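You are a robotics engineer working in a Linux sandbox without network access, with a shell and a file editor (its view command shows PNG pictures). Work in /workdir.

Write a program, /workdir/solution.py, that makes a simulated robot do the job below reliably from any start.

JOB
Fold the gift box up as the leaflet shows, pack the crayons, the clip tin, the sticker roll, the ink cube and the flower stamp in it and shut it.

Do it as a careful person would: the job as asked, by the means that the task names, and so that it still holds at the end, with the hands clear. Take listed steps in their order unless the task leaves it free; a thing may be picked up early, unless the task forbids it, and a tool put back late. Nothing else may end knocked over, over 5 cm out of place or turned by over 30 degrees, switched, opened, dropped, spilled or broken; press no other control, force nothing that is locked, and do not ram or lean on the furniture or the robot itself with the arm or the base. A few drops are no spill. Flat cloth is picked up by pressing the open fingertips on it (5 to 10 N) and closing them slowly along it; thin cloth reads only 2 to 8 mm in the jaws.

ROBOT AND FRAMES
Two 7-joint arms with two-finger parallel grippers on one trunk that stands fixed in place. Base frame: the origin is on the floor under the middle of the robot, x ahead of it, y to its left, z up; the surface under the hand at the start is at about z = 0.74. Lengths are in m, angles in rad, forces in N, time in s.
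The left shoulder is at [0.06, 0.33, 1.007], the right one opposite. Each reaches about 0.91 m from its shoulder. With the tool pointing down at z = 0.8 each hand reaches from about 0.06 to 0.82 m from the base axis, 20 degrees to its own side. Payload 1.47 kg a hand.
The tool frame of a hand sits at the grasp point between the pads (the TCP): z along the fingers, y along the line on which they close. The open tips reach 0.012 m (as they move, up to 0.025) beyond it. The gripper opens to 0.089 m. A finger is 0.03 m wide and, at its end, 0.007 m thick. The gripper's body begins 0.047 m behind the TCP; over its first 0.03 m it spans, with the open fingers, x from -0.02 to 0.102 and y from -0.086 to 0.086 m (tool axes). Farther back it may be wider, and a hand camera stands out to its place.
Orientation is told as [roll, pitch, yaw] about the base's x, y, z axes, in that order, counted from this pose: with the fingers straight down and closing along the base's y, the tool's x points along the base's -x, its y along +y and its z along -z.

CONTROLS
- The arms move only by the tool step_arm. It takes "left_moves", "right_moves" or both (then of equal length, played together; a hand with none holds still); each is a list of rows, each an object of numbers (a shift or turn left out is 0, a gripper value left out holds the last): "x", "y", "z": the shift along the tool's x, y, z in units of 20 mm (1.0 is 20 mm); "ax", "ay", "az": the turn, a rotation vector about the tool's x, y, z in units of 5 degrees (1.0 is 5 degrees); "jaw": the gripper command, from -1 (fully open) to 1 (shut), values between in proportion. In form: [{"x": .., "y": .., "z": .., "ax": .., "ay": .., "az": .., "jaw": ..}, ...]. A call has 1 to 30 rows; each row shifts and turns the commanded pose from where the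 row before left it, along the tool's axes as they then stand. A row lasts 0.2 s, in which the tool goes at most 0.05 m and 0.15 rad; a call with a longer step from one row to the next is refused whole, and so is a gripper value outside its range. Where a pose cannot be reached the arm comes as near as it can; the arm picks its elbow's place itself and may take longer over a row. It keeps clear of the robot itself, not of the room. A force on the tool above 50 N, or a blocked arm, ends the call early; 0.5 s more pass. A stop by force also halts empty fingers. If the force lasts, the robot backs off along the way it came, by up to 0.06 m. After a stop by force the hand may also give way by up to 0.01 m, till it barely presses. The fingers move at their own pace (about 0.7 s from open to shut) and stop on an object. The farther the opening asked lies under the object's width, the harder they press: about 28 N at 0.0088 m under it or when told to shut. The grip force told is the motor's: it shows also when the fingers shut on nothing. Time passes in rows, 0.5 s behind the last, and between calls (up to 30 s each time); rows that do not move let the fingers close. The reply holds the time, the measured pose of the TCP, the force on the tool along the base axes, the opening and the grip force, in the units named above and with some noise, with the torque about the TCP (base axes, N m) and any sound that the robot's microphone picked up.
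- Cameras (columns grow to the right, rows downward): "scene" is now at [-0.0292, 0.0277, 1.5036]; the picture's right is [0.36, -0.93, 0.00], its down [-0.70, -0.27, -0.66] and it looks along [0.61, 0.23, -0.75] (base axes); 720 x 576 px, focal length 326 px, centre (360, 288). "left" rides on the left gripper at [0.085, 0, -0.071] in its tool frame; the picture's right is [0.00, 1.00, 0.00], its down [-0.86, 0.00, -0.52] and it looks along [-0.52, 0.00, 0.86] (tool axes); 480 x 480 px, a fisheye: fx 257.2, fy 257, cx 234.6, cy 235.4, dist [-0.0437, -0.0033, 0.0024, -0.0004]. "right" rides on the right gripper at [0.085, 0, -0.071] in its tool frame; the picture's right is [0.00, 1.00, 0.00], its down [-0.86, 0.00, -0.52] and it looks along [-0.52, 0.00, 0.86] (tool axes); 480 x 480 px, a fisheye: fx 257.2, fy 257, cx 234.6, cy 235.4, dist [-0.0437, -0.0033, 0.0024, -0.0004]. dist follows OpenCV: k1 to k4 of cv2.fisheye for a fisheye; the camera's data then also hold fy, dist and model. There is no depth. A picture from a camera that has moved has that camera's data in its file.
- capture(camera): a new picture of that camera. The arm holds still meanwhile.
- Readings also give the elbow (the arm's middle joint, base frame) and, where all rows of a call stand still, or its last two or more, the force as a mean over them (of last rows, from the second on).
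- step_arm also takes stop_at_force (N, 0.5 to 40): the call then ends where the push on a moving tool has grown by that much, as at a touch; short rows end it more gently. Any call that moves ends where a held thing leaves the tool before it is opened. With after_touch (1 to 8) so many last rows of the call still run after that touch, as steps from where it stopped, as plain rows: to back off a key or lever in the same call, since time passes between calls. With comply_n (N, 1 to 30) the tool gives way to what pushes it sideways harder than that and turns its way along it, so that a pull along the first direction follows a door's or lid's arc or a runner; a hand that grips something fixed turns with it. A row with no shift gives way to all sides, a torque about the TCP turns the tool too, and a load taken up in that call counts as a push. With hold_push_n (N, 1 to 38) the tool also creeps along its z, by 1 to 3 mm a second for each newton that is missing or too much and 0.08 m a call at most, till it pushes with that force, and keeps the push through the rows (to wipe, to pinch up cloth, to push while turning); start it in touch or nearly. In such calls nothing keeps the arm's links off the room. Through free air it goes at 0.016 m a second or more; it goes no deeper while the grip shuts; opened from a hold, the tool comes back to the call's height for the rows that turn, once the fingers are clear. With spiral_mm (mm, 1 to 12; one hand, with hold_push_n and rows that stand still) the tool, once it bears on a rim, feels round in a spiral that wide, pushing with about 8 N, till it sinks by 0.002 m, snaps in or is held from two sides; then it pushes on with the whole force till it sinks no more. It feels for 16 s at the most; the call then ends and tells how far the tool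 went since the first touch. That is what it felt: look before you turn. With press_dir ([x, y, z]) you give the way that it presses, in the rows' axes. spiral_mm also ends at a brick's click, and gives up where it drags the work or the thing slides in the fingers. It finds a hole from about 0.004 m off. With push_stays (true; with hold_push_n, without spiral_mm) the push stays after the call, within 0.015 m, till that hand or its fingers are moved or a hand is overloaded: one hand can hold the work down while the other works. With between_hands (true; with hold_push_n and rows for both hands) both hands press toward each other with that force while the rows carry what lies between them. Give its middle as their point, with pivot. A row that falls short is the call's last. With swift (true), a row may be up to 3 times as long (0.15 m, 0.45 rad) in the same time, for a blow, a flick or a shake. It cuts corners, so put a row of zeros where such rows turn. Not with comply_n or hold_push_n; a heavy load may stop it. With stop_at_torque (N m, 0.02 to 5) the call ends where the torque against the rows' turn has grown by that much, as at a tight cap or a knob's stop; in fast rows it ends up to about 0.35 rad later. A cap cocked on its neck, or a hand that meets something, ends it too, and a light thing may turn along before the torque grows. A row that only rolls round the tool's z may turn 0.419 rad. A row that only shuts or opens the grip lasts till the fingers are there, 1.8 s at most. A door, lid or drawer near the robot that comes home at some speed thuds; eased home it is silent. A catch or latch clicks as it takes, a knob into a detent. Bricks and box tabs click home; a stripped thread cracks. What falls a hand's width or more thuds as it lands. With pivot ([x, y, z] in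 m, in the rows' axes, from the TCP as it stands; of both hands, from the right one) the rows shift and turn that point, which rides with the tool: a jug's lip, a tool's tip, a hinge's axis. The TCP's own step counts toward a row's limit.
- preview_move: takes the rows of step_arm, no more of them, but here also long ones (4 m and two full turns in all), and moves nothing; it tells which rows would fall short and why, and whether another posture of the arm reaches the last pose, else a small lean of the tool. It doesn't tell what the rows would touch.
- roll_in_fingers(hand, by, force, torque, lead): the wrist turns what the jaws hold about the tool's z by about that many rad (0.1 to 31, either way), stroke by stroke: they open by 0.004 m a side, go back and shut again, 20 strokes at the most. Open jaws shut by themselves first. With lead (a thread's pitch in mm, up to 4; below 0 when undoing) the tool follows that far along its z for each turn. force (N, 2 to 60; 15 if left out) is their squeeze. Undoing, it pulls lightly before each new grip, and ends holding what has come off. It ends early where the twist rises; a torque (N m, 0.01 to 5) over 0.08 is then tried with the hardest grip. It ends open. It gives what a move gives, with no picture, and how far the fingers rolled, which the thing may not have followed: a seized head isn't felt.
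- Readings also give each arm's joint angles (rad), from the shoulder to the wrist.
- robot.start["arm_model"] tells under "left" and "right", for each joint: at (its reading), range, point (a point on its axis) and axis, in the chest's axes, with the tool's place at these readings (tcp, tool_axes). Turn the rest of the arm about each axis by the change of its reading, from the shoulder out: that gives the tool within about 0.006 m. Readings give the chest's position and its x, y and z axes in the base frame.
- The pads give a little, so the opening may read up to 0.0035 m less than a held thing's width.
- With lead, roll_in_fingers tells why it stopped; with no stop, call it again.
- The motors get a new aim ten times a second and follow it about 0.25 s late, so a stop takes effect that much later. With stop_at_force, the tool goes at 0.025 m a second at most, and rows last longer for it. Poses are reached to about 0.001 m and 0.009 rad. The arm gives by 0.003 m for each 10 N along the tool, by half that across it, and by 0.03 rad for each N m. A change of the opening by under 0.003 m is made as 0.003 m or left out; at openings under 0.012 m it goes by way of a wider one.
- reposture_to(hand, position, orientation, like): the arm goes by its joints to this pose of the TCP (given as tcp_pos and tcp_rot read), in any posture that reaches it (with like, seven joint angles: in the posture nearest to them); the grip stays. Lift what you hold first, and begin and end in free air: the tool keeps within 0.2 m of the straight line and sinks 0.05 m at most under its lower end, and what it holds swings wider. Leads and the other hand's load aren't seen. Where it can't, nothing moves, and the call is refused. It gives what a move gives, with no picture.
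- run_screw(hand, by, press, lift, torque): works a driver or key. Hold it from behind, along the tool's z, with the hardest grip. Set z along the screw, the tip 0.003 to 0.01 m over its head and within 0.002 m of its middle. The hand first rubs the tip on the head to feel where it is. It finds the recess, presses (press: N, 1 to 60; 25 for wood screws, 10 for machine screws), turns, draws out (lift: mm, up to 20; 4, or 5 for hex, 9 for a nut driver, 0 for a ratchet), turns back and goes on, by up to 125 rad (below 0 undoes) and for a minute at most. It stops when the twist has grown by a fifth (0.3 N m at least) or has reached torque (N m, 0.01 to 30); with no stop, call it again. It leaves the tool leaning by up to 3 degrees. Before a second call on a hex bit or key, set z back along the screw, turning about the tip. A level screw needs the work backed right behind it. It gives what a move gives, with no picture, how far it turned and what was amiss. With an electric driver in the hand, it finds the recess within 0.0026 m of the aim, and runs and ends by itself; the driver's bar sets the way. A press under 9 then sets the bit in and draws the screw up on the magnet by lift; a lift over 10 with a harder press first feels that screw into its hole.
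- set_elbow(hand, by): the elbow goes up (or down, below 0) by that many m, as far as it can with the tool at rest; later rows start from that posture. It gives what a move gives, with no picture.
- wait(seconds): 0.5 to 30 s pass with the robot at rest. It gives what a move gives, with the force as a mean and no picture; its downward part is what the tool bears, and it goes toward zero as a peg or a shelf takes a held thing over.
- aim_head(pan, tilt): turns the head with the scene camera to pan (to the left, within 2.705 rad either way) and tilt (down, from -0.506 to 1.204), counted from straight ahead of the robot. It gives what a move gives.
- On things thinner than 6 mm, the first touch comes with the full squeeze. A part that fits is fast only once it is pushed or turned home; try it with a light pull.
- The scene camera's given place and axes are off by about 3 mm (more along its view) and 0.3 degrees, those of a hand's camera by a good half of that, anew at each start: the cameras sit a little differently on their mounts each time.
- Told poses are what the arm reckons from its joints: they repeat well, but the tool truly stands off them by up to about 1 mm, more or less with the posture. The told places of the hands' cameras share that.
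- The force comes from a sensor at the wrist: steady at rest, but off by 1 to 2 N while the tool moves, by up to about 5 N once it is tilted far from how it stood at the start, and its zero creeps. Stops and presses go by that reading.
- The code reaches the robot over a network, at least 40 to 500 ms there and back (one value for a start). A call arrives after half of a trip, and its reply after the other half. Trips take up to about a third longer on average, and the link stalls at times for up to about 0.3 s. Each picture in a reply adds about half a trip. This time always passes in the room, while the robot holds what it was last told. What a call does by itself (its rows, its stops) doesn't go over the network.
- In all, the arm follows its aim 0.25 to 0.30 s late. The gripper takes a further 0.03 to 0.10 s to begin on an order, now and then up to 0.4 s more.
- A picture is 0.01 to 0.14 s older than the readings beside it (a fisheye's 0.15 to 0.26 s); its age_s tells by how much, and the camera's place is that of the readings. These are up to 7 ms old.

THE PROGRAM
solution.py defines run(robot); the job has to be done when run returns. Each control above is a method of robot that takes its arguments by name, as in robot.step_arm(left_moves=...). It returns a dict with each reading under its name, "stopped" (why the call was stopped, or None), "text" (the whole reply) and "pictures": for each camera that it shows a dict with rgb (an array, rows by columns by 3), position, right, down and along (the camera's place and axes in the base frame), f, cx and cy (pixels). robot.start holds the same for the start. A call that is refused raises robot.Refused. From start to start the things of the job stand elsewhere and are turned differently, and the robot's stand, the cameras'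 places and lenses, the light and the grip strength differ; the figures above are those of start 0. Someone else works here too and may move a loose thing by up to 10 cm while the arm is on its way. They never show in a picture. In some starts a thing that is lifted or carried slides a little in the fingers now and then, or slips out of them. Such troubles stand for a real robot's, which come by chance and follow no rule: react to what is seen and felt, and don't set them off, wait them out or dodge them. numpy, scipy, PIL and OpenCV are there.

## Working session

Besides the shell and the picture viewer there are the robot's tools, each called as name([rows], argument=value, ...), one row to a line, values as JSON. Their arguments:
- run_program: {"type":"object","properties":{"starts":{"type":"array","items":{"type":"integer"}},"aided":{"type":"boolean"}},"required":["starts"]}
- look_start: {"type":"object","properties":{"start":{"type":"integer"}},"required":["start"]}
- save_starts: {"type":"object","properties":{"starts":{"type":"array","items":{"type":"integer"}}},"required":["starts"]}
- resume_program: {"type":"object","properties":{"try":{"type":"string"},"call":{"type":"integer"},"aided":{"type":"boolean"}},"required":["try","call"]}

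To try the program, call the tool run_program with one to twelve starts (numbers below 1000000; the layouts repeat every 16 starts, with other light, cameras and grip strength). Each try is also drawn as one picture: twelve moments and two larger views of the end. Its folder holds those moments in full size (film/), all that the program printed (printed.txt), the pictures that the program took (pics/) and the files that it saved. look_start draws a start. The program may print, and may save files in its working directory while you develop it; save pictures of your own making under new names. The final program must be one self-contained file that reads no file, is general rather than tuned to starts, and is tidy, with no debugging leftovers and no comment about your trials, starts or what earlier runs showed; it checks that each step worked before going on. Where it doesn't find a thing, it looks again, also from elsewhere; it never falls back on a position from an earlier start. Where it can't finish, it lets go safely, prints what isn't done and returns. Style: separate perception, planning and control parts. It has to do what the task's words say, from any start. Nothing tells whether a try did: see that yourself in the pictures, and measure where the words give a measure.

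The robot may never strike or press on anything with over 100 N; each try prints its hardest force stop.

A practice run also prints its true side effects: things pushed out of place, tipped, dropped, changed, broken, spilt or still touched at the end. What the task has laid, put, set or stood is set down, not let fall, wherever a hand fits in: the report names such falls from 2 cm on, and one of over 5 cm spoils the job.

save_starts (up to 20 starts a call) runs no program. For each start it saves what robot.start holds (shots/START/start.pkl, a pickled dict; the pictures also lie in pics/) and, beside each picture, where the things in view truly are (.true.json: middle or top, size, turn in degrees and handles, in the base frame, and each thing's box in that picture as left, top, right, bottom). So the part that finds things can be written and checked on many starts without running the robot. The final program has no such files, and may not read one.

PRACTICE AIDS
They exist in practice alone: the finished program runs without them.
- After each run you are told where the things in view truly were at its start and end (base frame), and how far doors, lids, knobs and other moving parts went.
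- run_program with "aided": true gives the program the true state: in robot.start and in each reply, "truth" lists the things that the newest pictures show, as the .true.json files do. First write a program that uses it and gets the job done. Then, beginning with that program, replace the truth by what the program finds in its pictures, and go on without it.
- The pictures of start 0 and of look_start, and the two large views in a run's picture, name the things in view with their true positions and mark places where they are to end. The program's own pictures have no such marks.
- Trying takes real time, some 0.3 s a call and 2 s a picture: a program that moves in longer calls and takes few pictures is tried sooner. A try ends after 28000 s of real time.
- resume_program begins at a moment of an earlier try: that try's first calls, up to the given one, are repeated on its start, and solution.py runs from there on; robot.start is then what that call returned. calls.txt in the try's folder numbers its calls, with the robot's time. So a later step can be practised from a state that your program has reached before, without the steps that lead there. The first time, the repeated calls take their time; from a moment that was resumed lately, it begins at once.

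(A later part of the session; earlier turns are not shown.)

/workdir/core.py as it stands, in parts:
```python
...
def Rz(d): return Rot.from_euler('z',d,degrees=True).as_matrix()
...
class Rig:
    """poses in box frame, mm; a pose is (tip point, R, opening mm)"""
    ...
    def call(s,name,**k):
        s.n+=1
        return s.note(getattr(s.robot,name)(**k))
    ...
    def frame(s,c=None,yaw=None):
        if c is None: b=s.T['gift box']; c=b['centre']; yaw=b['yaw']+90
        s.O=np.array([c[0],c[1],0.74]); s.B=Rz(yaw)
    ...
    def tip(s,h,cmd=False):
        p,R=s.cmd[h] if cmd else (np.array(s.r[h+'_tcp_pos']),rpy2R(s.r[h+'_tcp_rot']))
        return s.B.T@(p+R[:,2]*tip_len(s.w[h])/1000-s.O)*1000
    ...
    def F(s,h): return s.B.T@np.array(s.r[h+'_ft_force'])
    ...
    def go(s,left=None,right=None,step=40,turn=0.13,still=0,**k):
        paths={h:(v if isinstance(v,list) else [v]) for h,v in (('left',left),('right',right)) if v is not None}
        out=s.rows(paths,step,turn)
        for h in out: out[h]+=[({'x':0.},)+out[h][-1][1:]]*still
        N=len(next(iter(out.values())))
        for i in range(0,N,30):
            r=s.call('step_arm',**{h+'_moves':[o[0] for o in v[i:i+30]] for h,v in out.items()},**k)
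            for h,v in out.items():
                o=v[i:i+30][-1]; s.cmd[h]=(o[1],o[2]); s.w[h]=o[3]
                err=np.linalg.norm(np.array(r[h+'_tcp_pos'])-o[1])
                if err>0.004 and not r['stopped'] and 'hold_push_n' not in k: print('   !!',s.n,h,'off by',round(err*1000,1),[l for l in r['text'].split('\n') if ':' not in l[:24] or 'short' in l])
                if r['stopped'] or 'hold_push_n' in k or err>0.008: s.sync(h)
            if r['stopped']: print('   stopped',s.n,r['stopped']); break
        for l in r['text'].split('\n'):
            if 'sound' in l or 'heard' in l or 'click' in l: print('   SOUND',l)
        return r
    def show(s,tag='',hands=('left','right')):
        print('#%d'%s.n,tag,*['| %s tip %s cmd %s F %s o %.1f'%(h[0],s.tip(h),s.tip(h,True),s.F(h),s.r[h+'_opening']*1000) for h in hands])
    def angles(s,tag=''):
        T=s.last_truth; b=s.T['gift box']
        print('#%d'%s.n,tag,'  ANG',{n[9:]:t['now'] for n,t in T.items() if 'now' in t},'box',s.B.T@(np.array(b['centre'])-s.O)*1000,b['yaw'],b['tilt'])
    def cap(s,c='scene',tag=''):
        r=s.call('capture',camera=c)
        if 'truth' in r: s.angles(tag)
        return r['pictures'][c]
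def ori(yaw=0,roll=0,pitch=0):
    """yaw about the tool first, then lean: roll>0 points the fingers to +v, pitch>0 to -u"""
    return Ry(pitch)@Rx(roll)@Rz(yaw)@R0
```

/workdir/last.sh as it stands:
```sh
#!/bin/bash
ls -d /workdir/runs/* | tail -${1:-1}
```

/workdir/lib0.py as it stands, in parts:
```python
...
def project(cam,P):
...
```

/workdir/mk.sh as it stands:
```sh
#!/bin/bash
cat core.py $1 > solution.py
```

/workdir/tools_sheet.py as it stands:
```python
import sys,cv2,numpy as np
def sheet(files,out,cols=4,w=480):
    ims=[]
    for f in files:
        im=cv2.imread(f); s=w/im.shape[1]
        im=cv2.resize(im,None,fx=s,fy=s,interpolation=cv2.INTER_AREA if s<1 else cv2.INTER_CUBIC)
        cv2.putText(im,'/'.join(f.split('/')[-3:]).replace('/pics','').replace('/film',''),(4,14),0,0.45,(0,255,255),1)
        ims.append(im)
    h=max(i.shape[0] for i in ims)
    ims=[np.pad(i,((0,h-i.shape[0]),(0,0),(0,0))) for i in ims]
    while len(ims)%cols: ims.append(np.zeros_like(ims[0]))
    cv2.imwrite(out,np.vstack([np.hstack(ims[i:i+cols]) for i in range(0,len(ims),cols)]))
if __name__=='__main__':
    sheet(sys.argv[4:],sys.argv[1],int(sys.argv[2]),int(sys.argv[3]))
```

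run_program(starts=[13], aided=true)

```text
start 13: the program ran to its end; ended at 72 s after 32 calls; force stops 0; side effects: swap is still touched; picture: runs/008_start13/film.png
truly, at the start (base frame, m): gift box middle [0.464, 0.218, 0.741], turned -97.0 degrees; crayons middle [0.618, -0.143, 0.753], turned -122.0 degrees; gift box inside top [0.466, 0.218, 0.743], turned -97.0 degrees; clip tin middle [0.506, -0.033, 0.753], turned -108.0 degrees; sticker roll middle [0.53, -0.148, 0.753], turned -118.0 degrees; ink cube middle [0.464, -0.113, 0.753], turned -124.0 degrees; flower stamp middle [0.572, -0.068, 0.754], turned -110.0 degrees; gift box front wall middle [0.372, 0.229, 0.741], turned to -0.0 degrees (shut 90.0, open 0.0); gift box left side middle [0.477, 0.331, 0.741], turned to 0.0 degrees (shut 90.0, open 0.0); gift box wall top middle [0.347, 0.232, 0.741], turned to -0.0 degrees (shut 90.0, open 0.0); gift box back wall middle [0.557, 0.208, 0.741], turned to -0.0 degrees (shut 90.0, open 0.0); gift box inner wall middle [0.323, 0.234, 0.741], turned to 0.0 degrees (shut 90.0, open 0.0); gift box left front ear middle [0.382, 0.341, 0.741], turned to -0.0 degrees (shut 90.0, open 0.0); gift box right side middle [0.451, 0.106, 0.741], turned to 0.0 degrees (shut 90.0, open 0.0); gift box left back ear middle [0.569, 0.32, 0.741], turned to 0.0 degrees (shut 90.0, open 0.0); gift box right front ear middle [0.357, 0.117, 0.741], turned to -0.0 degrees (shut 90.0, open 0.0)
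truly, at the end (base frame, m): gift box middle [0.468, 0.224, 0.741], turned -97.0 degrees; crayons middle [0.618, -0.143, 0.753], turned -122.0 degrees; gift box inside top [0.47, 0.224, 0.743], turned -97.0 degrees; clip tin middle [0.506, -0.033, 0.753], turned -108.0 degrees; sticker roll middle [0.53, -0.148, 0.753], turned -118.0 degrees; ink cube middle [0.464, -0.113, 0.753], turned -124.0 degrees; flower stamp middle [0.572, -0.068, 0.754], turned -110.0 degrees; gift box left side middle [0.481, 0.337, 0.742], turned to 0.1 degrees (shut 90.0, open 0.0); gift box front wall middle [0.376, 0.235, 0.742], turned to 0.0 degrees (shut 90.0, open 0.0); gift box back wall middle [0.561, 0.214, 0.741], turned to 0.1 degrees (shut 90.0, open 0.0); gift box left front ear middle [0.387, 0.348, 0.742], turned to -0.0 degrees (shut 90.0, open 0.0); gift box right side middle [0.455, 0.112, 0.742], turned to 0.1 degrees (shut 90.0, open 0.0); gift box left back ear middle [0.573, 0.326, 0.742], turned to 0.1 degrees (shut 90.0, open 0.0); gift box wall top middle [0.351, 0.238, 0.742], turned to -0.0 degrees (shut 90.0, open 0.0); gift box right back ear middle [0.547, 0.102, 0.742], turned to 0.1 degrees (shut 90.0, open 0.0); gift box right front ear middle [0.361, 0.123, 0.742], turned to 0.0 degrees (shut 90.0, open 0.0)
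truly, parts that move: gift box front wall turns from 90 (shut) to 0 (open) degrees: -0 at the start, -0 to -0 on the way, 0 at the end; gift box left side turns from 90 (shut) to 0 (open) degrees: 0 at the start, 0 to 13.1 on the way, 0.1 at the end; gift box wall top turns from 90 (shut) to 0 (open) degrees: -0 at the start, -0 to -0 on the way, -0 at the end; gift box back wall turns from 90 (shut) to 0 (open) degrees: -0 at the start, -0 to 0.1 on the way, 0.1 at the end; gift box inner wall turns from 90 (shut) to 0 (open) degrees: 0 at the start, 0 to 0 on the way, 0 at the end; gift box left front ear turns from 90 (shut) to 0 (open) degrees: -0 at the start, -0 to -0 on the way, -0 at the end; gift box right side turns from 90 (shut) to 0 (open) degrees: 0 at the start, 0 to 0.1 on the way, 0.1 at the end; gift box left back ear turns from 90 (shut) to 0 (open) degrees: 0 at the start, 0 to 0.1 on the way, 0.1 at the end
t_still pressing with: 25', "left joints allow a turn about the tool's z of: [0.349, -6.283]"]
3 ang 3.3 pad [  0.2 139.2   3.6] F [-1.   6.9 -0.9] M 53 tilt 0 [ 2.9 -4.2  2.8]
6 ang 5.6 pad [  0.2 138.9   5.3] F [ 0.2  6.8 -1.6] M 93 tilt 0 [ 3.  -4.2  2.8]
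10 ang 8.8 pad [  0.5 138.7   7.6] F [ 0.4  6.5 -2. ] M 124 tilt 0 [ 3.  -4.2  2.8]
15 ang 13.1 pad [  0.3 137.8  10.9] F [ 1.6  7.3 -2.1] M 155 tilt 0 [ 3.  -4.2  2.8]
20 ang 0.0 pad [  0.5 132.9  15.2] F [ 0.1  0.  -0.5] M 18 tilt 0 [ 3.  -4.2  2.8]
25 ang 0.0 pad [  0.1 131.4  17.5] F [-0.1 -0.  -0.3] M 10 tilt 0 [ 3.1 -4.1  2.8]
30 ang 0.0 pad [  0.3 130.5  21.4] F [ 0.2 -0.2 -0.3] M 7 tilt 0 [ 3.1 -4.   2.8]
40 ang 0.0 pad [ -0.4 126.4  25.7] F [ 0.   0.  -0.2] M 6 tilt 0 [ 3.1 -3.9  2.8]
50 ang 0.0 pad [  0.2 121.8  31.1] F [ 0.2  0.2 -0.5] M 19 tilt 0 [ 2.8 -3.6  2.8]
60 ang 0.0 pad [  0.1 117.3  34.6] F [ 0.1  0.3 -0.2] M 14 tilt 0 [ 2.8 -3.5  2.8]
70 ang 0.1 pad [ -0.3 110.5  37.8] F [-0.2 -0.3 -0.2] M -9 tilt 0 [ 2.9 -3.5  2.8]
80 ang 0.1 pad [  0.2 104.3  40. ] F [ 0.  -0.3 -0.3] M -9 tilt 0 [ 2.9 -3.4  2.8]
90 ang 0.1 pad [ 0.  97.9 40. ] F [ 0.   0.  -0.1] M 0 tilt 0 [ 2.9 -3.3  2.8]
#21    ANG {'left side': 0.1, 'front wall': 0.0, 'back wall': 0.1, 'right side': 0.1, 'left front ear': -0.0, 'left back ear': 0.1, 'wall top': -0.0, 'right back ear': 0.1, 'right front ear': 0.0} box [3.2 6.4 1. ] -97.0 0
85 ang 0.1 pad [  0.4 101.   40.3] F [ 0.2 -0.3 -0.6] M -8 tilt 0 [ 2.9 -3.2  2.8]
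80 ang 0.1 pad [  0.1 105.1  39.2] F [-0.2 -0.6 -0.3] M -22 tilt 0 [ 3.  -3.2  2.8]
70 ang 0.1 pad [ -0.1 110.3  38.1] F [-0.3 -0.  -0.5] M 5 tilt 0 [ 3.  -3.1  2.8]
60 ang 0.1 pad [  0.1 116.7  35.1] F [-0.2 -0.  -0.1] M 1 tilt 0 [ 3.1 -3.1  2.8]
50 ang 0.1 pad [ -0.4 121.3  30.9] F [ 0.   0.  -0.1] M 2 tilt 0 [ 3.3 -3.   2.7]
40 ang 0.1 pad [  0.3 126.5  26.5] F [ 0.1 -0.2  0.3] M -14 tilt 0 [ 3.3 -3.   2.7]
30 ang 0.1 pad [  0.2 130.2  21. ] F [-0.6 -0.2 -0.1] M -0 tilt 0 [ 3.3 -2.9  2.7]
20 ang 0.1 pad [  0.1 132.6  14.9] F [ 0.1 -0.4 -0.2] M 2 tilt 0 [ 3.4 -2.9  2.7]
#30    ANG {'left side': 0.1, 'front wall': 0.0, 'back wall': 0.1, 'left front ear': -0.0, 'right side': 0.1, 'left back ear': 0.1, 'wall top': -0.0, 'right back ear': 0.1, 'right front ear': 0.0} box [3.2 6.4 1. ] -97.0 0
#32    ANG {'left side': 0.1, 'front wall': 0.0, 'back wall': 0.1, 'left front ear': -0.0, 'right side': 0.1, 'left back ear': 0.1, 'wall top': -0.0, 'right back ear': 0.1, 'right front ear': 0.0} box [3.2 6.4 1. ] -97.0 0
```

```bash
cd /workdir; cat > e2.py <<'E'
def run(robot):
    g=Rig(robot); g.frame()
    g.go(left=((0,160,60),ori(),0),right=((0,-10,60),ori(0,12),0))
    g.go(right=((0,-10,8),))
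    g.go(right=((0,-10,3.5),))
    g.go(right=(g.tip('right',1),),still=6,hold_push_n=25,push_stays=True); g.show('hold'); g.angles()
    L=43
    for name,R,W,c,press,z0 in (('pad3',ori(0,-3.5),60,(0,30,0),6,-0.5),('side',ori(-90,0),0,(15.6,0,0),6,-0.5),('side2',ori(-90,-2),0,(15.6,0,0),6,0),('sideyaw',ori(-70,0),0,(15.6,4.6,0),6,-0.5)):
        c=np.array(c,float)
        if name!='pad3':
            cs=[R@(c*[a,b,1]) for a in (1,-1) for b in (1,-1)]; off=-min(cs,key=lambda q:q[1])
        else: off=-R@c
        def padat(v,z): return (np.array([0,v,z])+off,R,W)
        hv=91.5+g.tip('right')[1]+10
        g.go(left=padat(150,30)); g.go(left=padat(hv+L+4,3)); g.go(left=padat(hv+L+4,z0)); print(name)
        def at(th):
            t=np.radians(th)
            return padat(hv+(L-press)*np.cos(t)+1.4*np.sin(t),z0+(L-press+3)*np.sin(t))
        def rep(th):
            a=g.T['gift box left side']['now']; F=g.F('left'); p=g.tip('left')-off
            r=p[1:]-[hv,1.4]; t=np.radians(a)
            print(th,'ang',a,'rel',np.array([r[0]*np.cos(t)+r[1]*np.sin(t),-r[0]*np.sin(t)+r[1]*np.cos(t)]),'F',F,'M %.0f'%(-(r[0]*F[2]-r[1]*F[1])),'tilt',g.T['gift box']['tilt'],g.tip('right'))
            return a
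        for th in (0,5,10,15,20,25,30,35,40):
            g.go(left=at(th),step=2,still=2); a=rep(th)
            if th>8 and a<3: break
        g.go(left=padat(160,40)); print('rest',g.T['gift box left side']['now'])
        if g.T['gift box left side']['now']>2: break
E
./mk.sh e2.py
```

```text
(no output)
```

run_program(starts=[13], aided=true)

```text
start 13: the program ran to its end; ended at 32 s after 17 calls; force stops 0; side effects: swap is still touched; picture: runs/009_start13/film.png
truly, at the start (base frame, m): gift box middle [0.464, 0.218, 0.741], turned -97.0 degrees; crayons middle [0.618, -0.143, 0.753], turned -122.0 degrees; gift box inside top [0.466, 0.218, 0.743], turned -97.0 degrees; clip tin middle [0.506, -0.033, 0.753], turned -108.0 degrees; sticker roll middle [0.53, -0.148, 0.753], turned -118.0 degrees; ink cube middle [0.464, -0.113, 0.753], turned -124.0 degrees; flower stamp middle [0.572, -0.068, 0.754], turned -110.0 degrees; gift box front wall middle [0.372, 0.229, 0.741], turned to -0.0 degrees (shut 90.0, open 0.0); gift box left side middle [0.477, 0.331, 0.741], turned to 0.0 degrees (shut 90.0, open 0.0); gift box wall top middle [0.347, 0.232, 0.741], turned to -0.0 degrees (shut 90.0, open 0.0); gift box back wall middle [0.557, 0.208, 0.741], turned to -0.0 degrees (shut 90.0, open 0.0); gift box inner wall middle [0.323, 0.234, 0.741], turned to 0.0 degrees (shut 90.0, open 0.0); gift box left front ear middle [0.382, 0.341, 0.741], turned to -0.0 degrees (shut 90.0, open 0.0); gift box right side middle [0.451, 0.106, 0.741], turned to 0.0 degrees (shut 90.0, open 0.0); gift box left back ear middle [0.569, 0.32, 0.741], turned to 0.0 degrees (shut 90.0, open 0.0); gift box right front ear middle [0.357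, 0.117, 0.741], turned to -0.0 degrees (shut 90.0, open 0.0)
truly, at the end (base frame, m): gift box middle [0.468, 0.223, 0.741], turned -97.0 degrees; crayons middle [0.618, -0.143, 0.753], turned -122.0 degrees; gift box inside top [0.469, 0.223, 0.743], turned -97.0 degrees; clip tin middle [0.506, -0.033, 0.753], turned -108.0 degrees; sticker roll middle [0.53, -0.148, 0.753], turned -118.0 degrees; ink cube middle [0.464, -0.113, 0.753], turned -124.0 degrees; flower stamp middle [0.572, -0.068, 0.754], turned -110.0 degrees; gift box left side middle [0.481, 0.335, 0.743], turned to 4.9 degrees (shut 90.0, open 0.0); gift box front wall middle [0.375, 0.234, 0.741], turned to 0.0 degrees (shut 90.0, open 0.0); gift box back wall middle [0.56, 0.213, 0.741], turned to 0.1 degrees (shut 90.0, open 0.0); gift box right side middle [0.455, 0.111, 0.742], turned to 0.1 degrees (shut 90.0, open 0.0); gift box left front ear middle [0.386, 0.346, 0.743], turned to 0.0 degrees (shut 90.0, open 0.0); gift box left back ear middle [0.572, 0.325, 0.743], turned to 0.1 degrees (shut 90.0, open 0.0); gift box wall top middle [0.35, 0.237, 0.742], turned to -0.0 degrees (shut 90.0, open 0.0); gift box right back ear middle [0.547, 0.1, 0.742], turned to 0.1 degrees (shut 90.0, open 0.0); gift box right front ear middle [0.36, 0.122, 0.742], turned to 0.0 degrees (shut 90.0, open 0.0)
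truly, parts that move: gift box front wall turns from 90 (shut) to 0 (open) degrees: -0 at the start, -0 to -0 on the way, 0 at the end; gift box left side turns from 90 (shut) to 0 (open) degrees: 0 at the start, 0 to 19.7 on the way, 4.9 at the end; gift box wall top turns from 90 (shut) to 0 (open) degrees: -0 at the start, -0 to -0 on the way, -0 at the end; gift box back wall turns from 90 (shut) to 0 (open) degrees: -0 at the start, -0 to 0.1 on the way, 0.1 at the end; gift box inner wall turns from 90 (shut) to 0 (open) degrees: 0 at the start, 0 to 0 on the way, 0 at the end; gift box left front ear turns from 90 (shut) to 0 (open) degrees: -0 at the start, -0 to -0 on the way, 0 at the end; gift box right side turns from 90 (shut) to 0 (open) degrees: 0 at the start, 0 to 0.1 on the way, 0.1 at the end; gift box left back ear turns from 90 (shut) to 0 (open) degrees: 0 at the start, 0 to 0.1 on the way, 0.1 at the end
#4 hold | l tip [ -0.3 159.7  59.7] cmd [  0. 160.  60.] F [ 0.1 -0.1  0.2] o 0.0 | r tip [ 2.5 -5.1  2.6] cmd [ 2.5 -5.1  2.6] F [-4.1 -8.7 23.5] o 0.0
#4    ANG {'left side': 0.1, 'front wall': 0.0, 'back wall': 0.1, 'right side': 0.1, 'wall top': -0.0, 'left front ear': 0.0, 'left back ear': 0.1, 'right back ear': 0.1, 'right front ear': 0.0} box [2.5 4.3 1. ] -97.0 0
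pad3
   !! 8 left off by 5.4 ['right_still pressing with: 25', "left joints allow a turn about the tool's z of: [0.524, -6.283]"]
0 ang 0.3 rel [42.6 -1.5] F [2.2 7.7 0. ] M -10 tilt 0 [ 2.9 -4.3  2.5]
   !! 9 left off by 5.1 ['right_still pressing with: 25', "left joints allow a turn about the tool's z of: [0.524, -6.283]"]
5 ang 3.5 rel [42.3 -1.3] F [ 2.1  7.9 -0.7] M 40 tilt 0 [ 2.9 -4.3  2.5]
   !! 10 left off by 5.0 ['right_still pressing with: 25', "left joints allow a turn about the tool's z of: [0.524, -6.283]"]
10 ang 8.0 rel [42.1 -1.2] F [ 2.3  7.4 -1.8] M 110 tilt 0 [ 3.  -4.3  2.5]
   !! 11 left off by 4.9 ['right_still pressing with: 25', "left joints allow a turn about the tool's z of: [0.524, -6.283]"]
15 ang 12.3 rel [41.9 -1. ] F [ 2.5  7.3 -2. ] M 140 tilt 0 [ 3.  -4.2  2.5]
   !! 12 left off by 5.0 ['right_still pressing with: 25', "left joints allow a turn about the tool's z of: [0.524, -6.283]"]
20 ang 16.0 rel [41.8 -0.7] F [ 1.1  8.5 -2.3] M 185 tilt 0 [ 3.  -4.2  2.5]
   !! 13 left off by 5.3 ['right_still pressing with: 25', "left joints allow a turn about the tool's z of: [0.524, -6.283]"]
25 ang 19.7 rel [41.8 -0.3] F [ 0.7  7.9 -2.1] M 193 tilt 0 [ 3.  -4.2  2.5]
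30 ang 4.9 rel [34.4 15.8] F [ 0.2 -0.3 -0.1] M -2 tilt 0 [ 3.  -4.2  2.5]
35 ang 4.9 rel [32.7 19. ] F [ 0.  -0.1  0. ] M -2 tilt 0 [ 3.1 -4.1  2.5]
40 ang 4.9 rel [31.6 21.1] F [ 0.2  2.6 -1. ] M 92 tilt 0 [ 3.1 -4.   2.6]
rest 4.9
```

```bash
cd /workdir; grep -v '!!' $(./last.sh)/printed.txt | cut -c1-200 | head -24
```

```text
#4 hold | l tip [ -0.3 159.7  59.7] cmd [  0. 160.  60.] F [ 0.1 -0.1  0.2] o 0.0 | r tip [ 2.5 -5.1  2.6] cmd [ 2.5 -5.1  2.6] F [-4.1 -8.7 23.5] o 0.0
#4    ANG {'left side': 0.1, 'front wall': 0.0, 'back wall': 0.1, 'right side': 0.1, 'wall top': -0.0, 'left front ear': 0.0, 'left back ear': 0.1, 'right back ear': 0.1, 'right front ear': 0.0} box [
pad3
0 ang 0.3 rel [42.6 -1.5] F [2.2 7.7 0. ] M -10 tilt 0 [ 2.9 -4.3  2.5]
5 ang 3.5 rel [42.3 -1.3] F [ 2.1  7.9 -0.7] M 40 tilt 0 [ 2.9 -4.3  2.5]
10 ang 8.0 rel [42.1 -1.2] F [ 2.3  7.4 -1.8] M 110 tilt 0 [ 3.  -4.3  2.5]
15 ang 12.3 rel [41.9 -1. ] F [ 2.5  7.3 -2. ] M 140 tilt 0 [ 3.  -4.2  2.5]
20 ang 16.0 rel [41.8 -0.7] F [ 1.1  8.5 -2.3] M 185 tilt 0 [ 3.  -4.2  2.5]
25 ang 19.7 rel [41.8 -0.3] F [ 0.7  7.9 -2.1] M 193 tilt 0 [ 3.  -4.2  2.5]
30 ang 4.9 rel [34.4 15.8] F [ 0.2 -0.3 -0.1] M -2 tilt 0 [ 3.  -4.2  2.5]
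35 ang 4.9 rel [32.7 19. ] F [ 0.  -0.1  0. ] M -2 tilt 0 [ 3.1 -4.1  2.5]
40 ang 4.9 rel [31.6 21.1] F [ 0.2  2.6 -1. ] M 92 tilt 0 [ 3.1 -4.   2.6]
rest 4.9
```

```bash
cd /workdir; python3 - <<'E'
from lib0 import *
s=0.003
Y,X=np.meshgrid(np.arange(0.95,-0.55,-s),np.arange(1.15,-0.05,-s))
P=np.dstack([X,Y,np.full_like(X,0.74)])
ims=[]
for i in range(16):
    d=pickle.load(open(f'shots/{i}/start.pkl','rb')); c=d['pictures']['scene']
    m=project(c,P).astype(np.float32)
    im=cv2.remap(c['rgb'][...,::-1].copy(),m[...,0],m[...,1],cv2.INTER_LINEAR)
    px=lambda x,y:(int((0.95-y)/s),int((1.15-x)/s))
    for x in np.arange(0,1.2,0.2):
        for y in np.arange(-0.4,1,0.2): cv2.circle(im,px(x,y),1,(0,255,255),-1)
    cv2.circle(im,px(0.06,-0.33),int(0.72/s),(0,255,0)); cv2.circle(im,px(0.06,-0.33),4,(0,255,0),-1); cv2.circle(im,px(0.06,0.33),4,(0,0,255),-1);cv2.circle(im,px(0.06,0.33),int(0.72/s),(0,0,255))
    cv2.putText(im,str(i),(5,20),0,0.7,(0,255,255),2)
    ims.append(im)
cv2.imwrite('tmp/a.png',np.vstack([np.hstack(ims[i:i+4]) for i in range(0,16,4)]))
E
```

```text
(no output)
```

View /workdir/tmp/a.png

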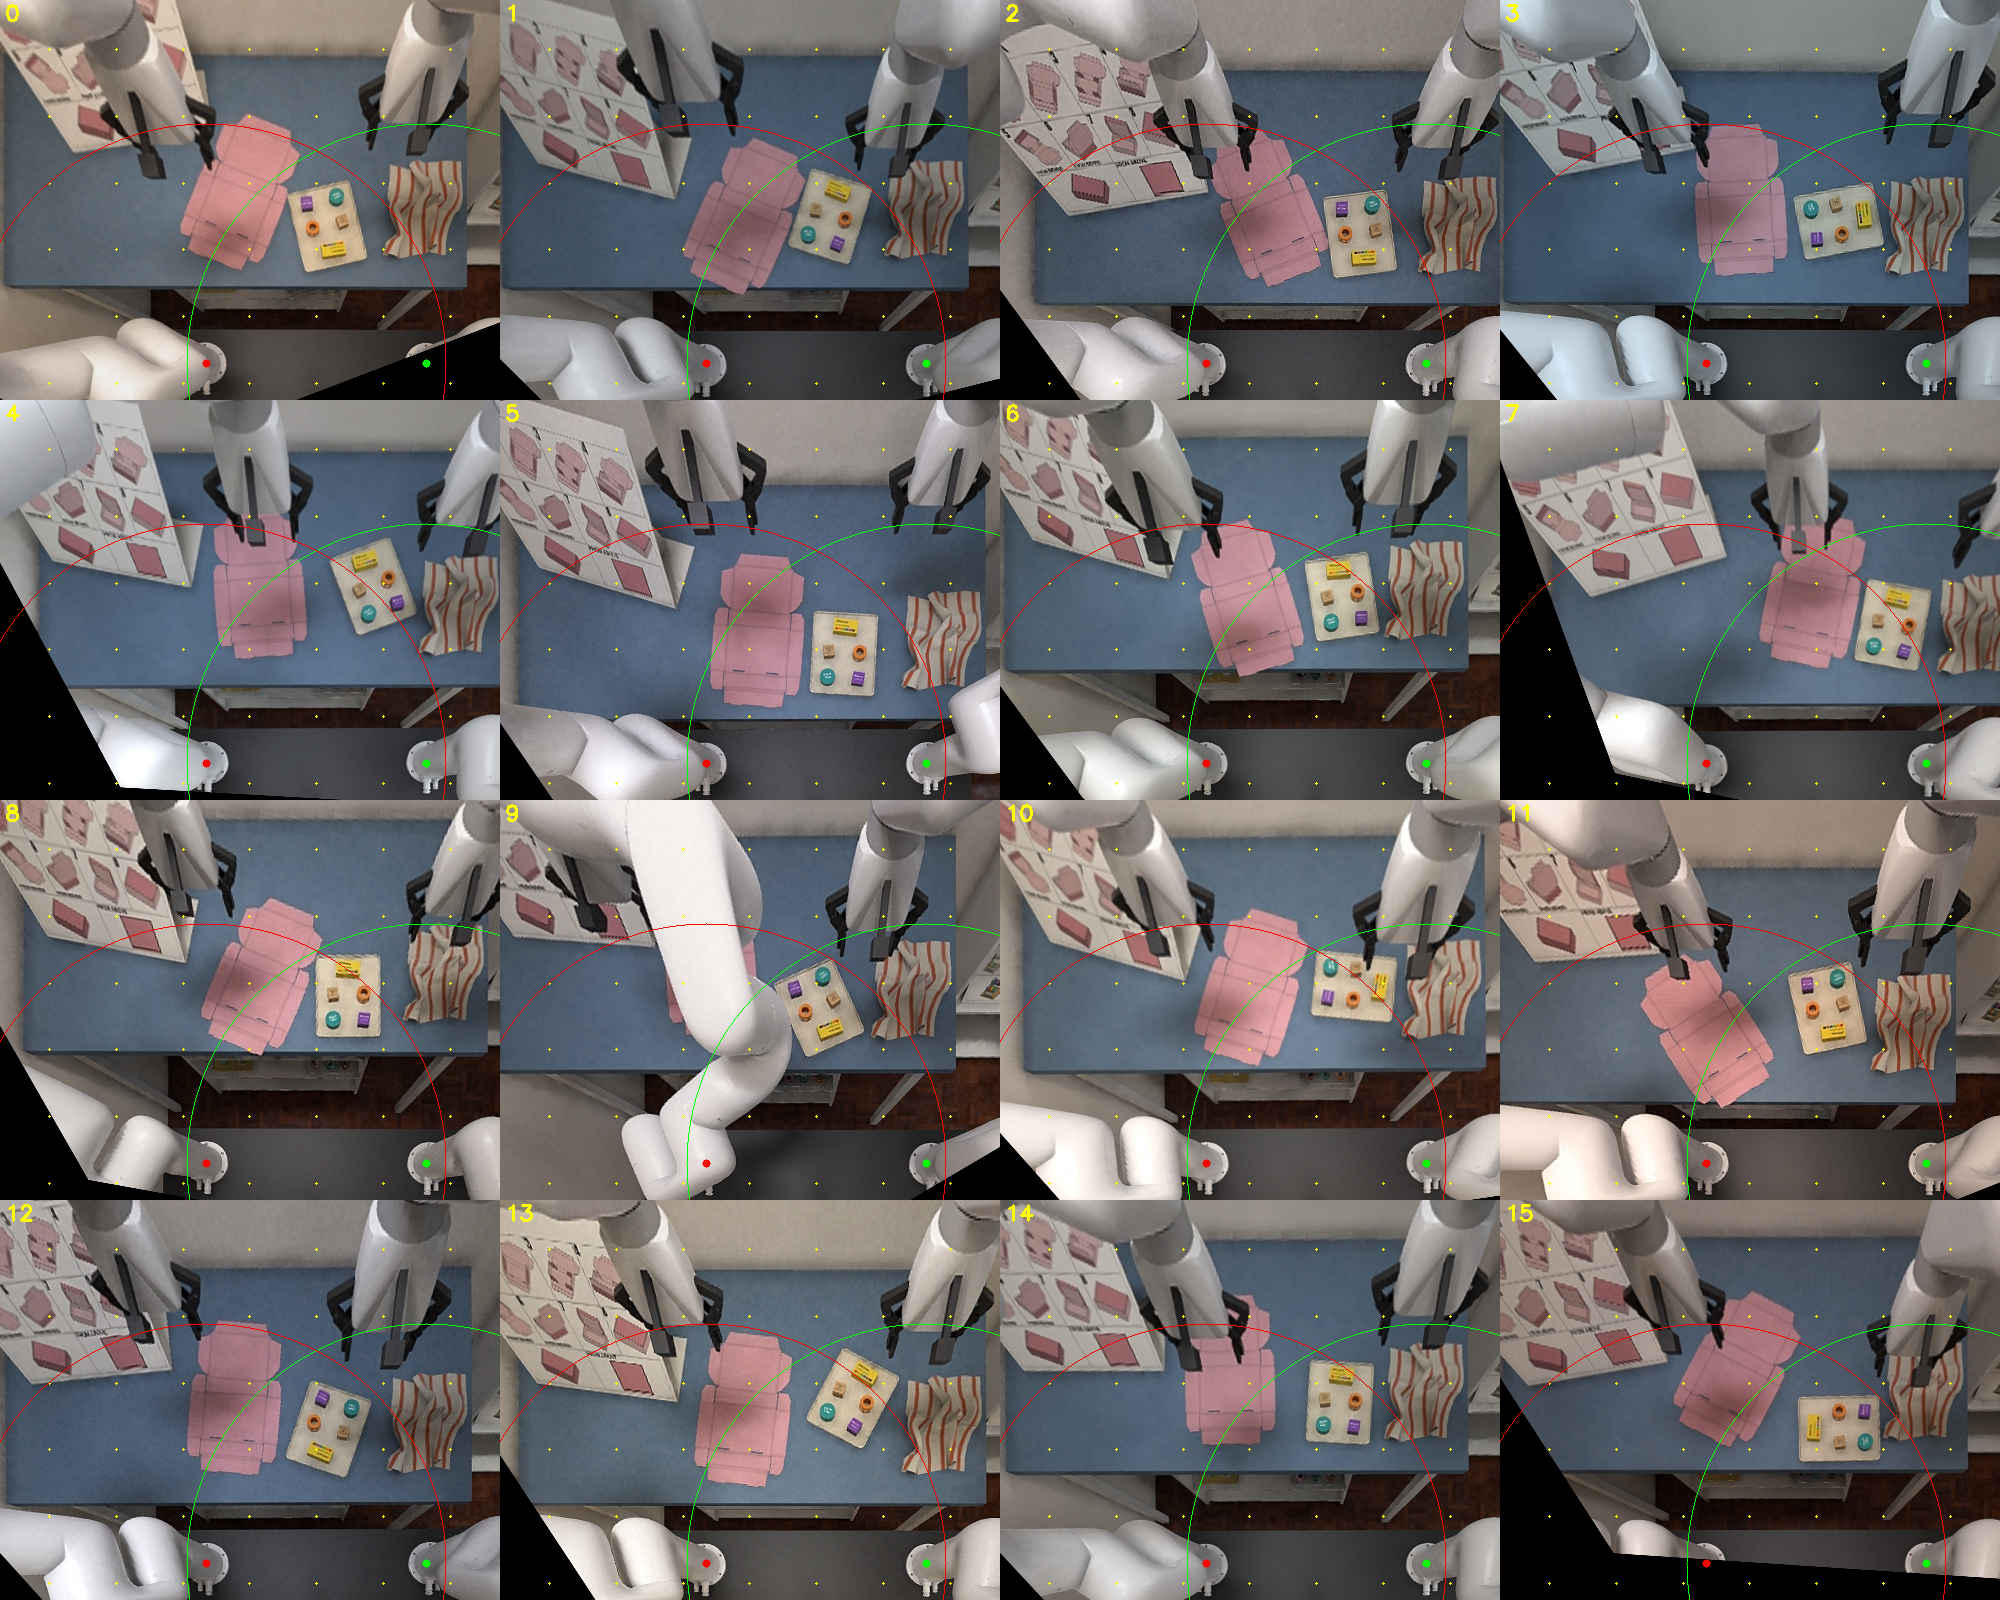

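```bash
cd /workdir; cat >> core.py <<'E'
def unit(a): return np.array([np.cos(np.radians(a)),np.sin(np.radians(a)),0.])
Z=np.array([0,0,1.])
PIV={'left side':(0,91.6),'right side':(0,-91.6),'front wall':(-71.6,0),'back wall':(71.6,0)}
def refit(g):
    T=g.last_truth; b=T['gift box']; A=[(0,0)]; Bq=[b['centre'][:2]]; ang=[np.radians(b['yaw']+90)]
    for n,p in PIV.items():
        t=T.get('gift box '+n)
        if t: A.append(p); Bq.append(t['pivot'][:2])
    A=np.array(A)/1000; Bq=np.array(Bq); a=A-A.mean(0); q=Bq-Bq.mean(0)
    y=ang[0]
    if len(A)>2:
        y2=np.arctan2((a[:,0]*q[:,1]-a[:,1]*q[:,0]).sum(),(a*q).sum()); y=np.clip(y2,y-0.0087,y+0.0087)
    c=Bq.mean(0)-Rz(np.degrees(y))[:2,:2]@A.mean(0)
    g.frame(c,np.degrees(y))
def ang(g,n): return g.T['gift box '+n]['now']
def hold(g,h,p,R,force=20,w=0,zc=2.8):
    low=abs((R@[15.6,0,0])[2])+abs((R@[0,4.6+w/2,0])[2])
    g.go(**{h:[((p[0],p[1],zc+low+10),R,w),((p[0],p[1],zc+low+0.3),R,w)]})
    g.go(**{h:(g.tip(h,1),)},still=5,hold_push_n=force,push_stays=True); refit(g)
def padpose(p,R,W,toward):
    """pose that puts the tip edge of the pad that faces `toward` at p"""
    y=R[:,1]*(1 if R[:,1]@toward<0 else -1)
    return (np.array(p,float)-y*W/2,R,W)
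def lift_path(H,out,L,R,W,press,ths,z0=-0.5):
    P=[]
    for th in ths:
        t=np.radians(th); P.append(padpose(H+out*((L-press)*np.cos(t)+1.4*np.sin(t))+Z*(z0+(L-press+3)*np.sin(t)),R,W,-out))
    return P
E
sed -i "s/if err>0.004 and not r\['stopped'\] and 'hold_push_n' not in k: print('   !!',s.n,h,'off by',round(err\*1000,1),\[l for l in r\['text'\].split('\\\\n') if ':' not in l\[:24\] or 'short' in l\])/if 'reach' in r['text'] or 'short' in r['text']: print('   !!',s.n,h,'off by',round(err*1000,1),[l for l in r['text'].split('\\\\n') if 'reach' in l or 'short' in l])/; s/or err>0.008: s.sync(h)/or 'short' in r['text']: s.sync(h)/" core.py; grep -n "short" core.py
cat > e2.py <<'E'
def run(robot):
    g=Rig(robot); g.frame()
    for sg,h,o,press,name in ((1,'left','right',7,'left side'),(-1,'right','left',10,'right side')):
        out=np.array([0,sg,0.]); H=out*91.6; R=ori(0,-3.5*sg); W=60
        g.go(**{h:padpose(out*142+Z*70,R,W,-out),o:((0,-20*sg,70),ori(0,22*sg),0)})
        hold(g,o,(0,-20*sg),ori(0,22*sg),25)
        g.go(**{h:[padpose(out*139+Z*3,R,W,-out),padpose(out*139-Z*0.5,R,W,-out)]})
        g.go(**{h:lift_path(H,out,43,R,W,press,[0])},step=3); g.show('pushed')
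        g.go(**{h:lift_path(H,out,43,R,W,press,np.arange(5,46,5))},step=10); g.show('lifted'); print(ang(g,name))
        g.go(**{h:[padpose(out*135+Z*30,R,W,-out),padpose(out*150+Z*50,R,W,-out)]}); print('rest',ang(g,name)); g.show()
        if ang(g,name)<10: continue
        R=ori(0,-30*sg)
        def at(th,r=33):
            t=np.radians(th); return (H+out*(r*np.cos(t)+6*np.sin(t))+Z*max(3.5,1.4+r*np.sin(t)-6*np.cos(t)),R,0)
        g.go(**{h:[(out*160+Z*40,R,0),(out*150+Z*4,R,0)]})
        for top in (60,90,105,120):
            g.go(**{h:[at(th) for th in np.arange(10 if top==60 else top-50,top+1,5)]},still=2); a=ang(g,name); F=g.F(h)
            g.go(**{h:[at(th) for th in np.arange(top-10,top-51,-10)]}); print(top,'angle',a,'F',F,'rest',ang(g,name))
        g.call('wait',seconds=20); g.cap(o)
        g.go(**{h:(out*170+Z*70,),o:((0,-20*sg,70),)})
    g.go(left=((0,200,200),ori(0,0)),right=((0,-200,200),ori(0,0))); g.cap('scene')
E
./mk.sh e2.py
```

```text
74:                if 'reach' in r['text'] or 'short' in r['text']: print('   !!',s.n,h,'off by',round(err*1000,1),[l for l in r['text'].split('\n') if 'reach' in l or 'short' in l])
75:                if r['stopped'] or 'hold_push_n' in k or 'short' in r['text']: s.sync(h)
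```

run_program(starts=[13], aided=true)

```text
start 13: the program ran to its end; ended at 81 s after 28 calls; force stops 1, the hardest at 50 N; side effects: none; picture: runs/010_start13/film.png
truly, at the start (base frame, m): gift box middle [0.464, 0.218, 0.741], turned -97.0 degrees; crayons middle [0.618, -0.143, 0.753], turned -122.0 degrees; gift box inside top [0.466, 0.218, 0.743], turned -97.0 degrees; clip tin middle [0.506, -0.033, 0.753], turned -108.0 degrees; sticker roll middle [0.53, -0.148, 0.753], turned -118.0 degrees; ink cube middle [0.464, -0.113, 0.753], turned -124.0 degrees; flower stamp middle [0.572, -0.068, 0.754], turned -110.0 degrees; gift box front wall middle [0.372, 0.229, 0.741], turned to -0.0 degrees (shut 90.0, open 0.0); gift box left side middle [0.477, 0.331, 0.741], turned to 0.0 degrees (shut 90.0, open 0.0); gift box wall top middle [0.347, 0.232, 0.741], turned to -0.0 degrees (shut 90.0, open 0.0); gift box back wall middle [0.557, 0.208, 0.741], turned to -0.0 degrees (shut 90.0, open 0.0); gift box inner wall middle [0.323, 0.234, 0.741], turned to 0.0 degrees (shut 90.0, open 0.0); gift box left front ear middle [0.382, 0.341, 0.741], turned to -0.0 degrees (shut 90.0, open 0.0); gift box right side middle [0.451, 0.106, 0.741], turned to 0.0 degrees (shut 90.0, open 0.0); gift box left back ear middle [0.569, 0.32, 0.741], turned to 0.0 degrees (shut 90.0, open 0.0); gift box right front ear middle [0.357, 0.117, 0.741], turned to -0.0 degrees (shut 90.0, open 0.0)
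truly, at the end (base frame, m): gift box middle [0.472, 0.229, 0.741], turned -97.0 degrees; crayons middle [0.618, -0.143, 0.753], turned -122.0 degrees; gift box inside top [0.473, 0.229, 0.743], turned -97.0 degrees; clip tin middle [0.506, -0.033, 0.753], turned -108.0 degrees; sticker roll middle [0.53, -0.148, 0.753], turned -118.0 degrees; ink cube middle [0.464, -0.113, 0.753], turned -124.0 degrees; flower stamp middle [0.572, -0.068, 0.754], turned -110.0 degrees; gift box left side middle [0.483, 0.33, 0.76], turned to 61.0 degrees (shut 90.0, open 0.0); gift box right side middle [0.459, 0.117, 0.742], turned to 0.2 degrees (shut 90.0, open 0.0); gift box left back ear middle [0.575, 0.319, 0.76], turned to 0.1 degrees (shut 90.0, open 0.0); gift box left front ear middle [0.389, 0.341, 0.76], turned to 0.0 degrees (shut 90.0, open 0.0); gift box right back ear middle [0.551, 0.106, 0.742], turned to 0.1 degrees (shut 90.0, open 0.0); gift box right front ear middle [0.364, 0.128, 0.742], turned to 0.0 degrees (shut 90.0, open 0.0); cream goods tray middle [0.551, -0.108, 0.745], turned -118.0 degrees; gift box leaflet middle [0.666, 0.606, 0.873], turned -98.0 degrees; gift box left lid wing middle [0.666, 0.31, 0.742], turned to 0.0 degrees (shut 90.0, open 0.0)
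truly, parts that move: gift box front wall turns from 90 (shut) to 0 (open) degrees: -0 at the start, -0 to -0 on the way, 0 at the end; gift box left side turns from 90 (shut) to 0 (open) degrees: 0 at the start, 0 to 116.7 on the way, 61 at the end; gift box wall top turns from 90 (shut) to 0 (open) degrees: -0 at the start, -0 to -0 on the way, -0 at the end; gift box back wall turns from 90 (shut) to 0 (open) degrees: -0 at the start, -0 to 0.1 on the way, 0.1 at the end; gift box inner wall turns from 90 (shut) to 0 (open) degrees: 0 at the start, 0 to 0 on the way, 0 at the end; gift box left front ear turns from 90 (shut) to 0 (open) degrees: -0 at the start, -0 to -0 on the way, 0 at the end; gift box right side turns from 90 (shut) to 0 (open) degrees: 0 at the start, 0 to 0.2 on the way, 0.2 at the end; gift box left back ear turns from 90 (shut) to 0 (open) degrees: 0 at the start, 0 to 0.2 on the way, 0.1 at the end
#5 pushed | l tip [  0.9 104.3   1.9] cmd [ 0.  97.7  1.3] F [-0.2 10.2  2.5] o 61.9 | r tip [  0.5 -18.    3.1] cmd [  0.  -18.9   3. ] F [-2.4 -6.9 22.8] o 0.0
#6 lifted | l tip [ 0.9 93.5 29.7] cmd [-0.  88.1 28.9] F [-0.5  9.2  1.5] o 61.6 | r tip [  0.5 -18.    3.1] cmd [  0.  -18.9   3. ] F [-2.5 -6.9 22.9] o 0.0
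40.5
rest 15.6
#7  | l tip [  0.2 119.8  52.1] cmd [ -0.  120.1  51.8] F [ 0.3  0.1 -0.1] o 60.0 | r tip [  0.5 -18.    3.1] cmd [  0.  -18.9   3. ] F [-2.4 -6.7 22.8] o 0.0
60 angle 59.1 F [-3.   8.3  4.9] rest 20.6
90 angle 89.1 F [ 1.2  3.2 -1.9] rest 50.1
105 angle 102.5 F [ 0.8  3.6 -1.3] rest 62.8
120 angle 116.7 F [-0.5  3.1 -0.3] rest 75.4
#18    ANG {'left side': 76.3, 'right side': 0.1, 'front wall': 0.0, 'back wall': 0.1, 'left front ear': 0.0, 'left back ear': 0.1, 'wall top': -0.0, 'right back ear': 0.1, 'right front ear': 0.0} box [1.2 0.3 1. ] -97.0 0
   stopped 23 stopped in row 3 (right hand): the force on the tool passed its limit at 50 N (the readings are from after the stop); the commanded pose is now the measured one
#24 pushed | l tip [ 2.  21.3  4.3] cmd [ 1.3 20.5  3.2] F [0.4 1.2 3. ] o 0.0 | r tip [  0.8 -97.3   1.8] cmd [ -0.  -94.7   1.3] F [-1.5 -6.   6.2] o 61.6
#25 lifted | l tip [ 1.8 21.1  4.2] cmd [ 1.3 20.5  3.2] F [0.1 1.  3.2] o 0.0 | r tip [ -0.3 -85.3  26.6] cmd [ -0.  -86.   26.8] F [-0.   0.1 -0.1] o 60.0
0.2
rest 0.2
#26  | l tip [ 1.8 21.   4.2] cmd [ 1.3 20.5  3.2] F [0.1 1.2 3.2] o 0.0 | r tip [  -0.6 -119.4   51.3] cmd [   0.  -120.1   51.8] F [-0.   0.2 -0.1] o 60.0
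#28    ANG {'left side': 61.0, 'right side': 0.2, 'left back ear': 0.1, 'left front ear': 0.0, 'right back ear': 0.1, 'right front ear': 0.0, 'left lid wing': 0.0} box [1.3 7.4 1. ] -97.0 0
```

```bash
cd /workdir; d=$(./last.sh); ls $d/film; tail -12 $d/calls.txt; python3 tools_sheet.py tmp/s.png 3 640 $(ls $d/film/*.png | tail -6)
```

```text
00_0s.png
01_7s.png
02_13s.png
03_21s.png
04_27s.png
05_32s.png
06_61s.png
07_67s.png
08_73s.png
09_80s.png
10_81s.png
11_81s.png
17 61.1 s wait
18 61.6 s capture
19 63.5 s step_arm
20 65.3 s step_arm
21 67.2 s step_arm
22 69.4 s step_arm
23 71.1 s step_arm
24 73.3 s step_arm
25 76.1 s step_arm
26 77.7 s step_arm
27 80.3 s step_arm
28 80.8 s capture
```

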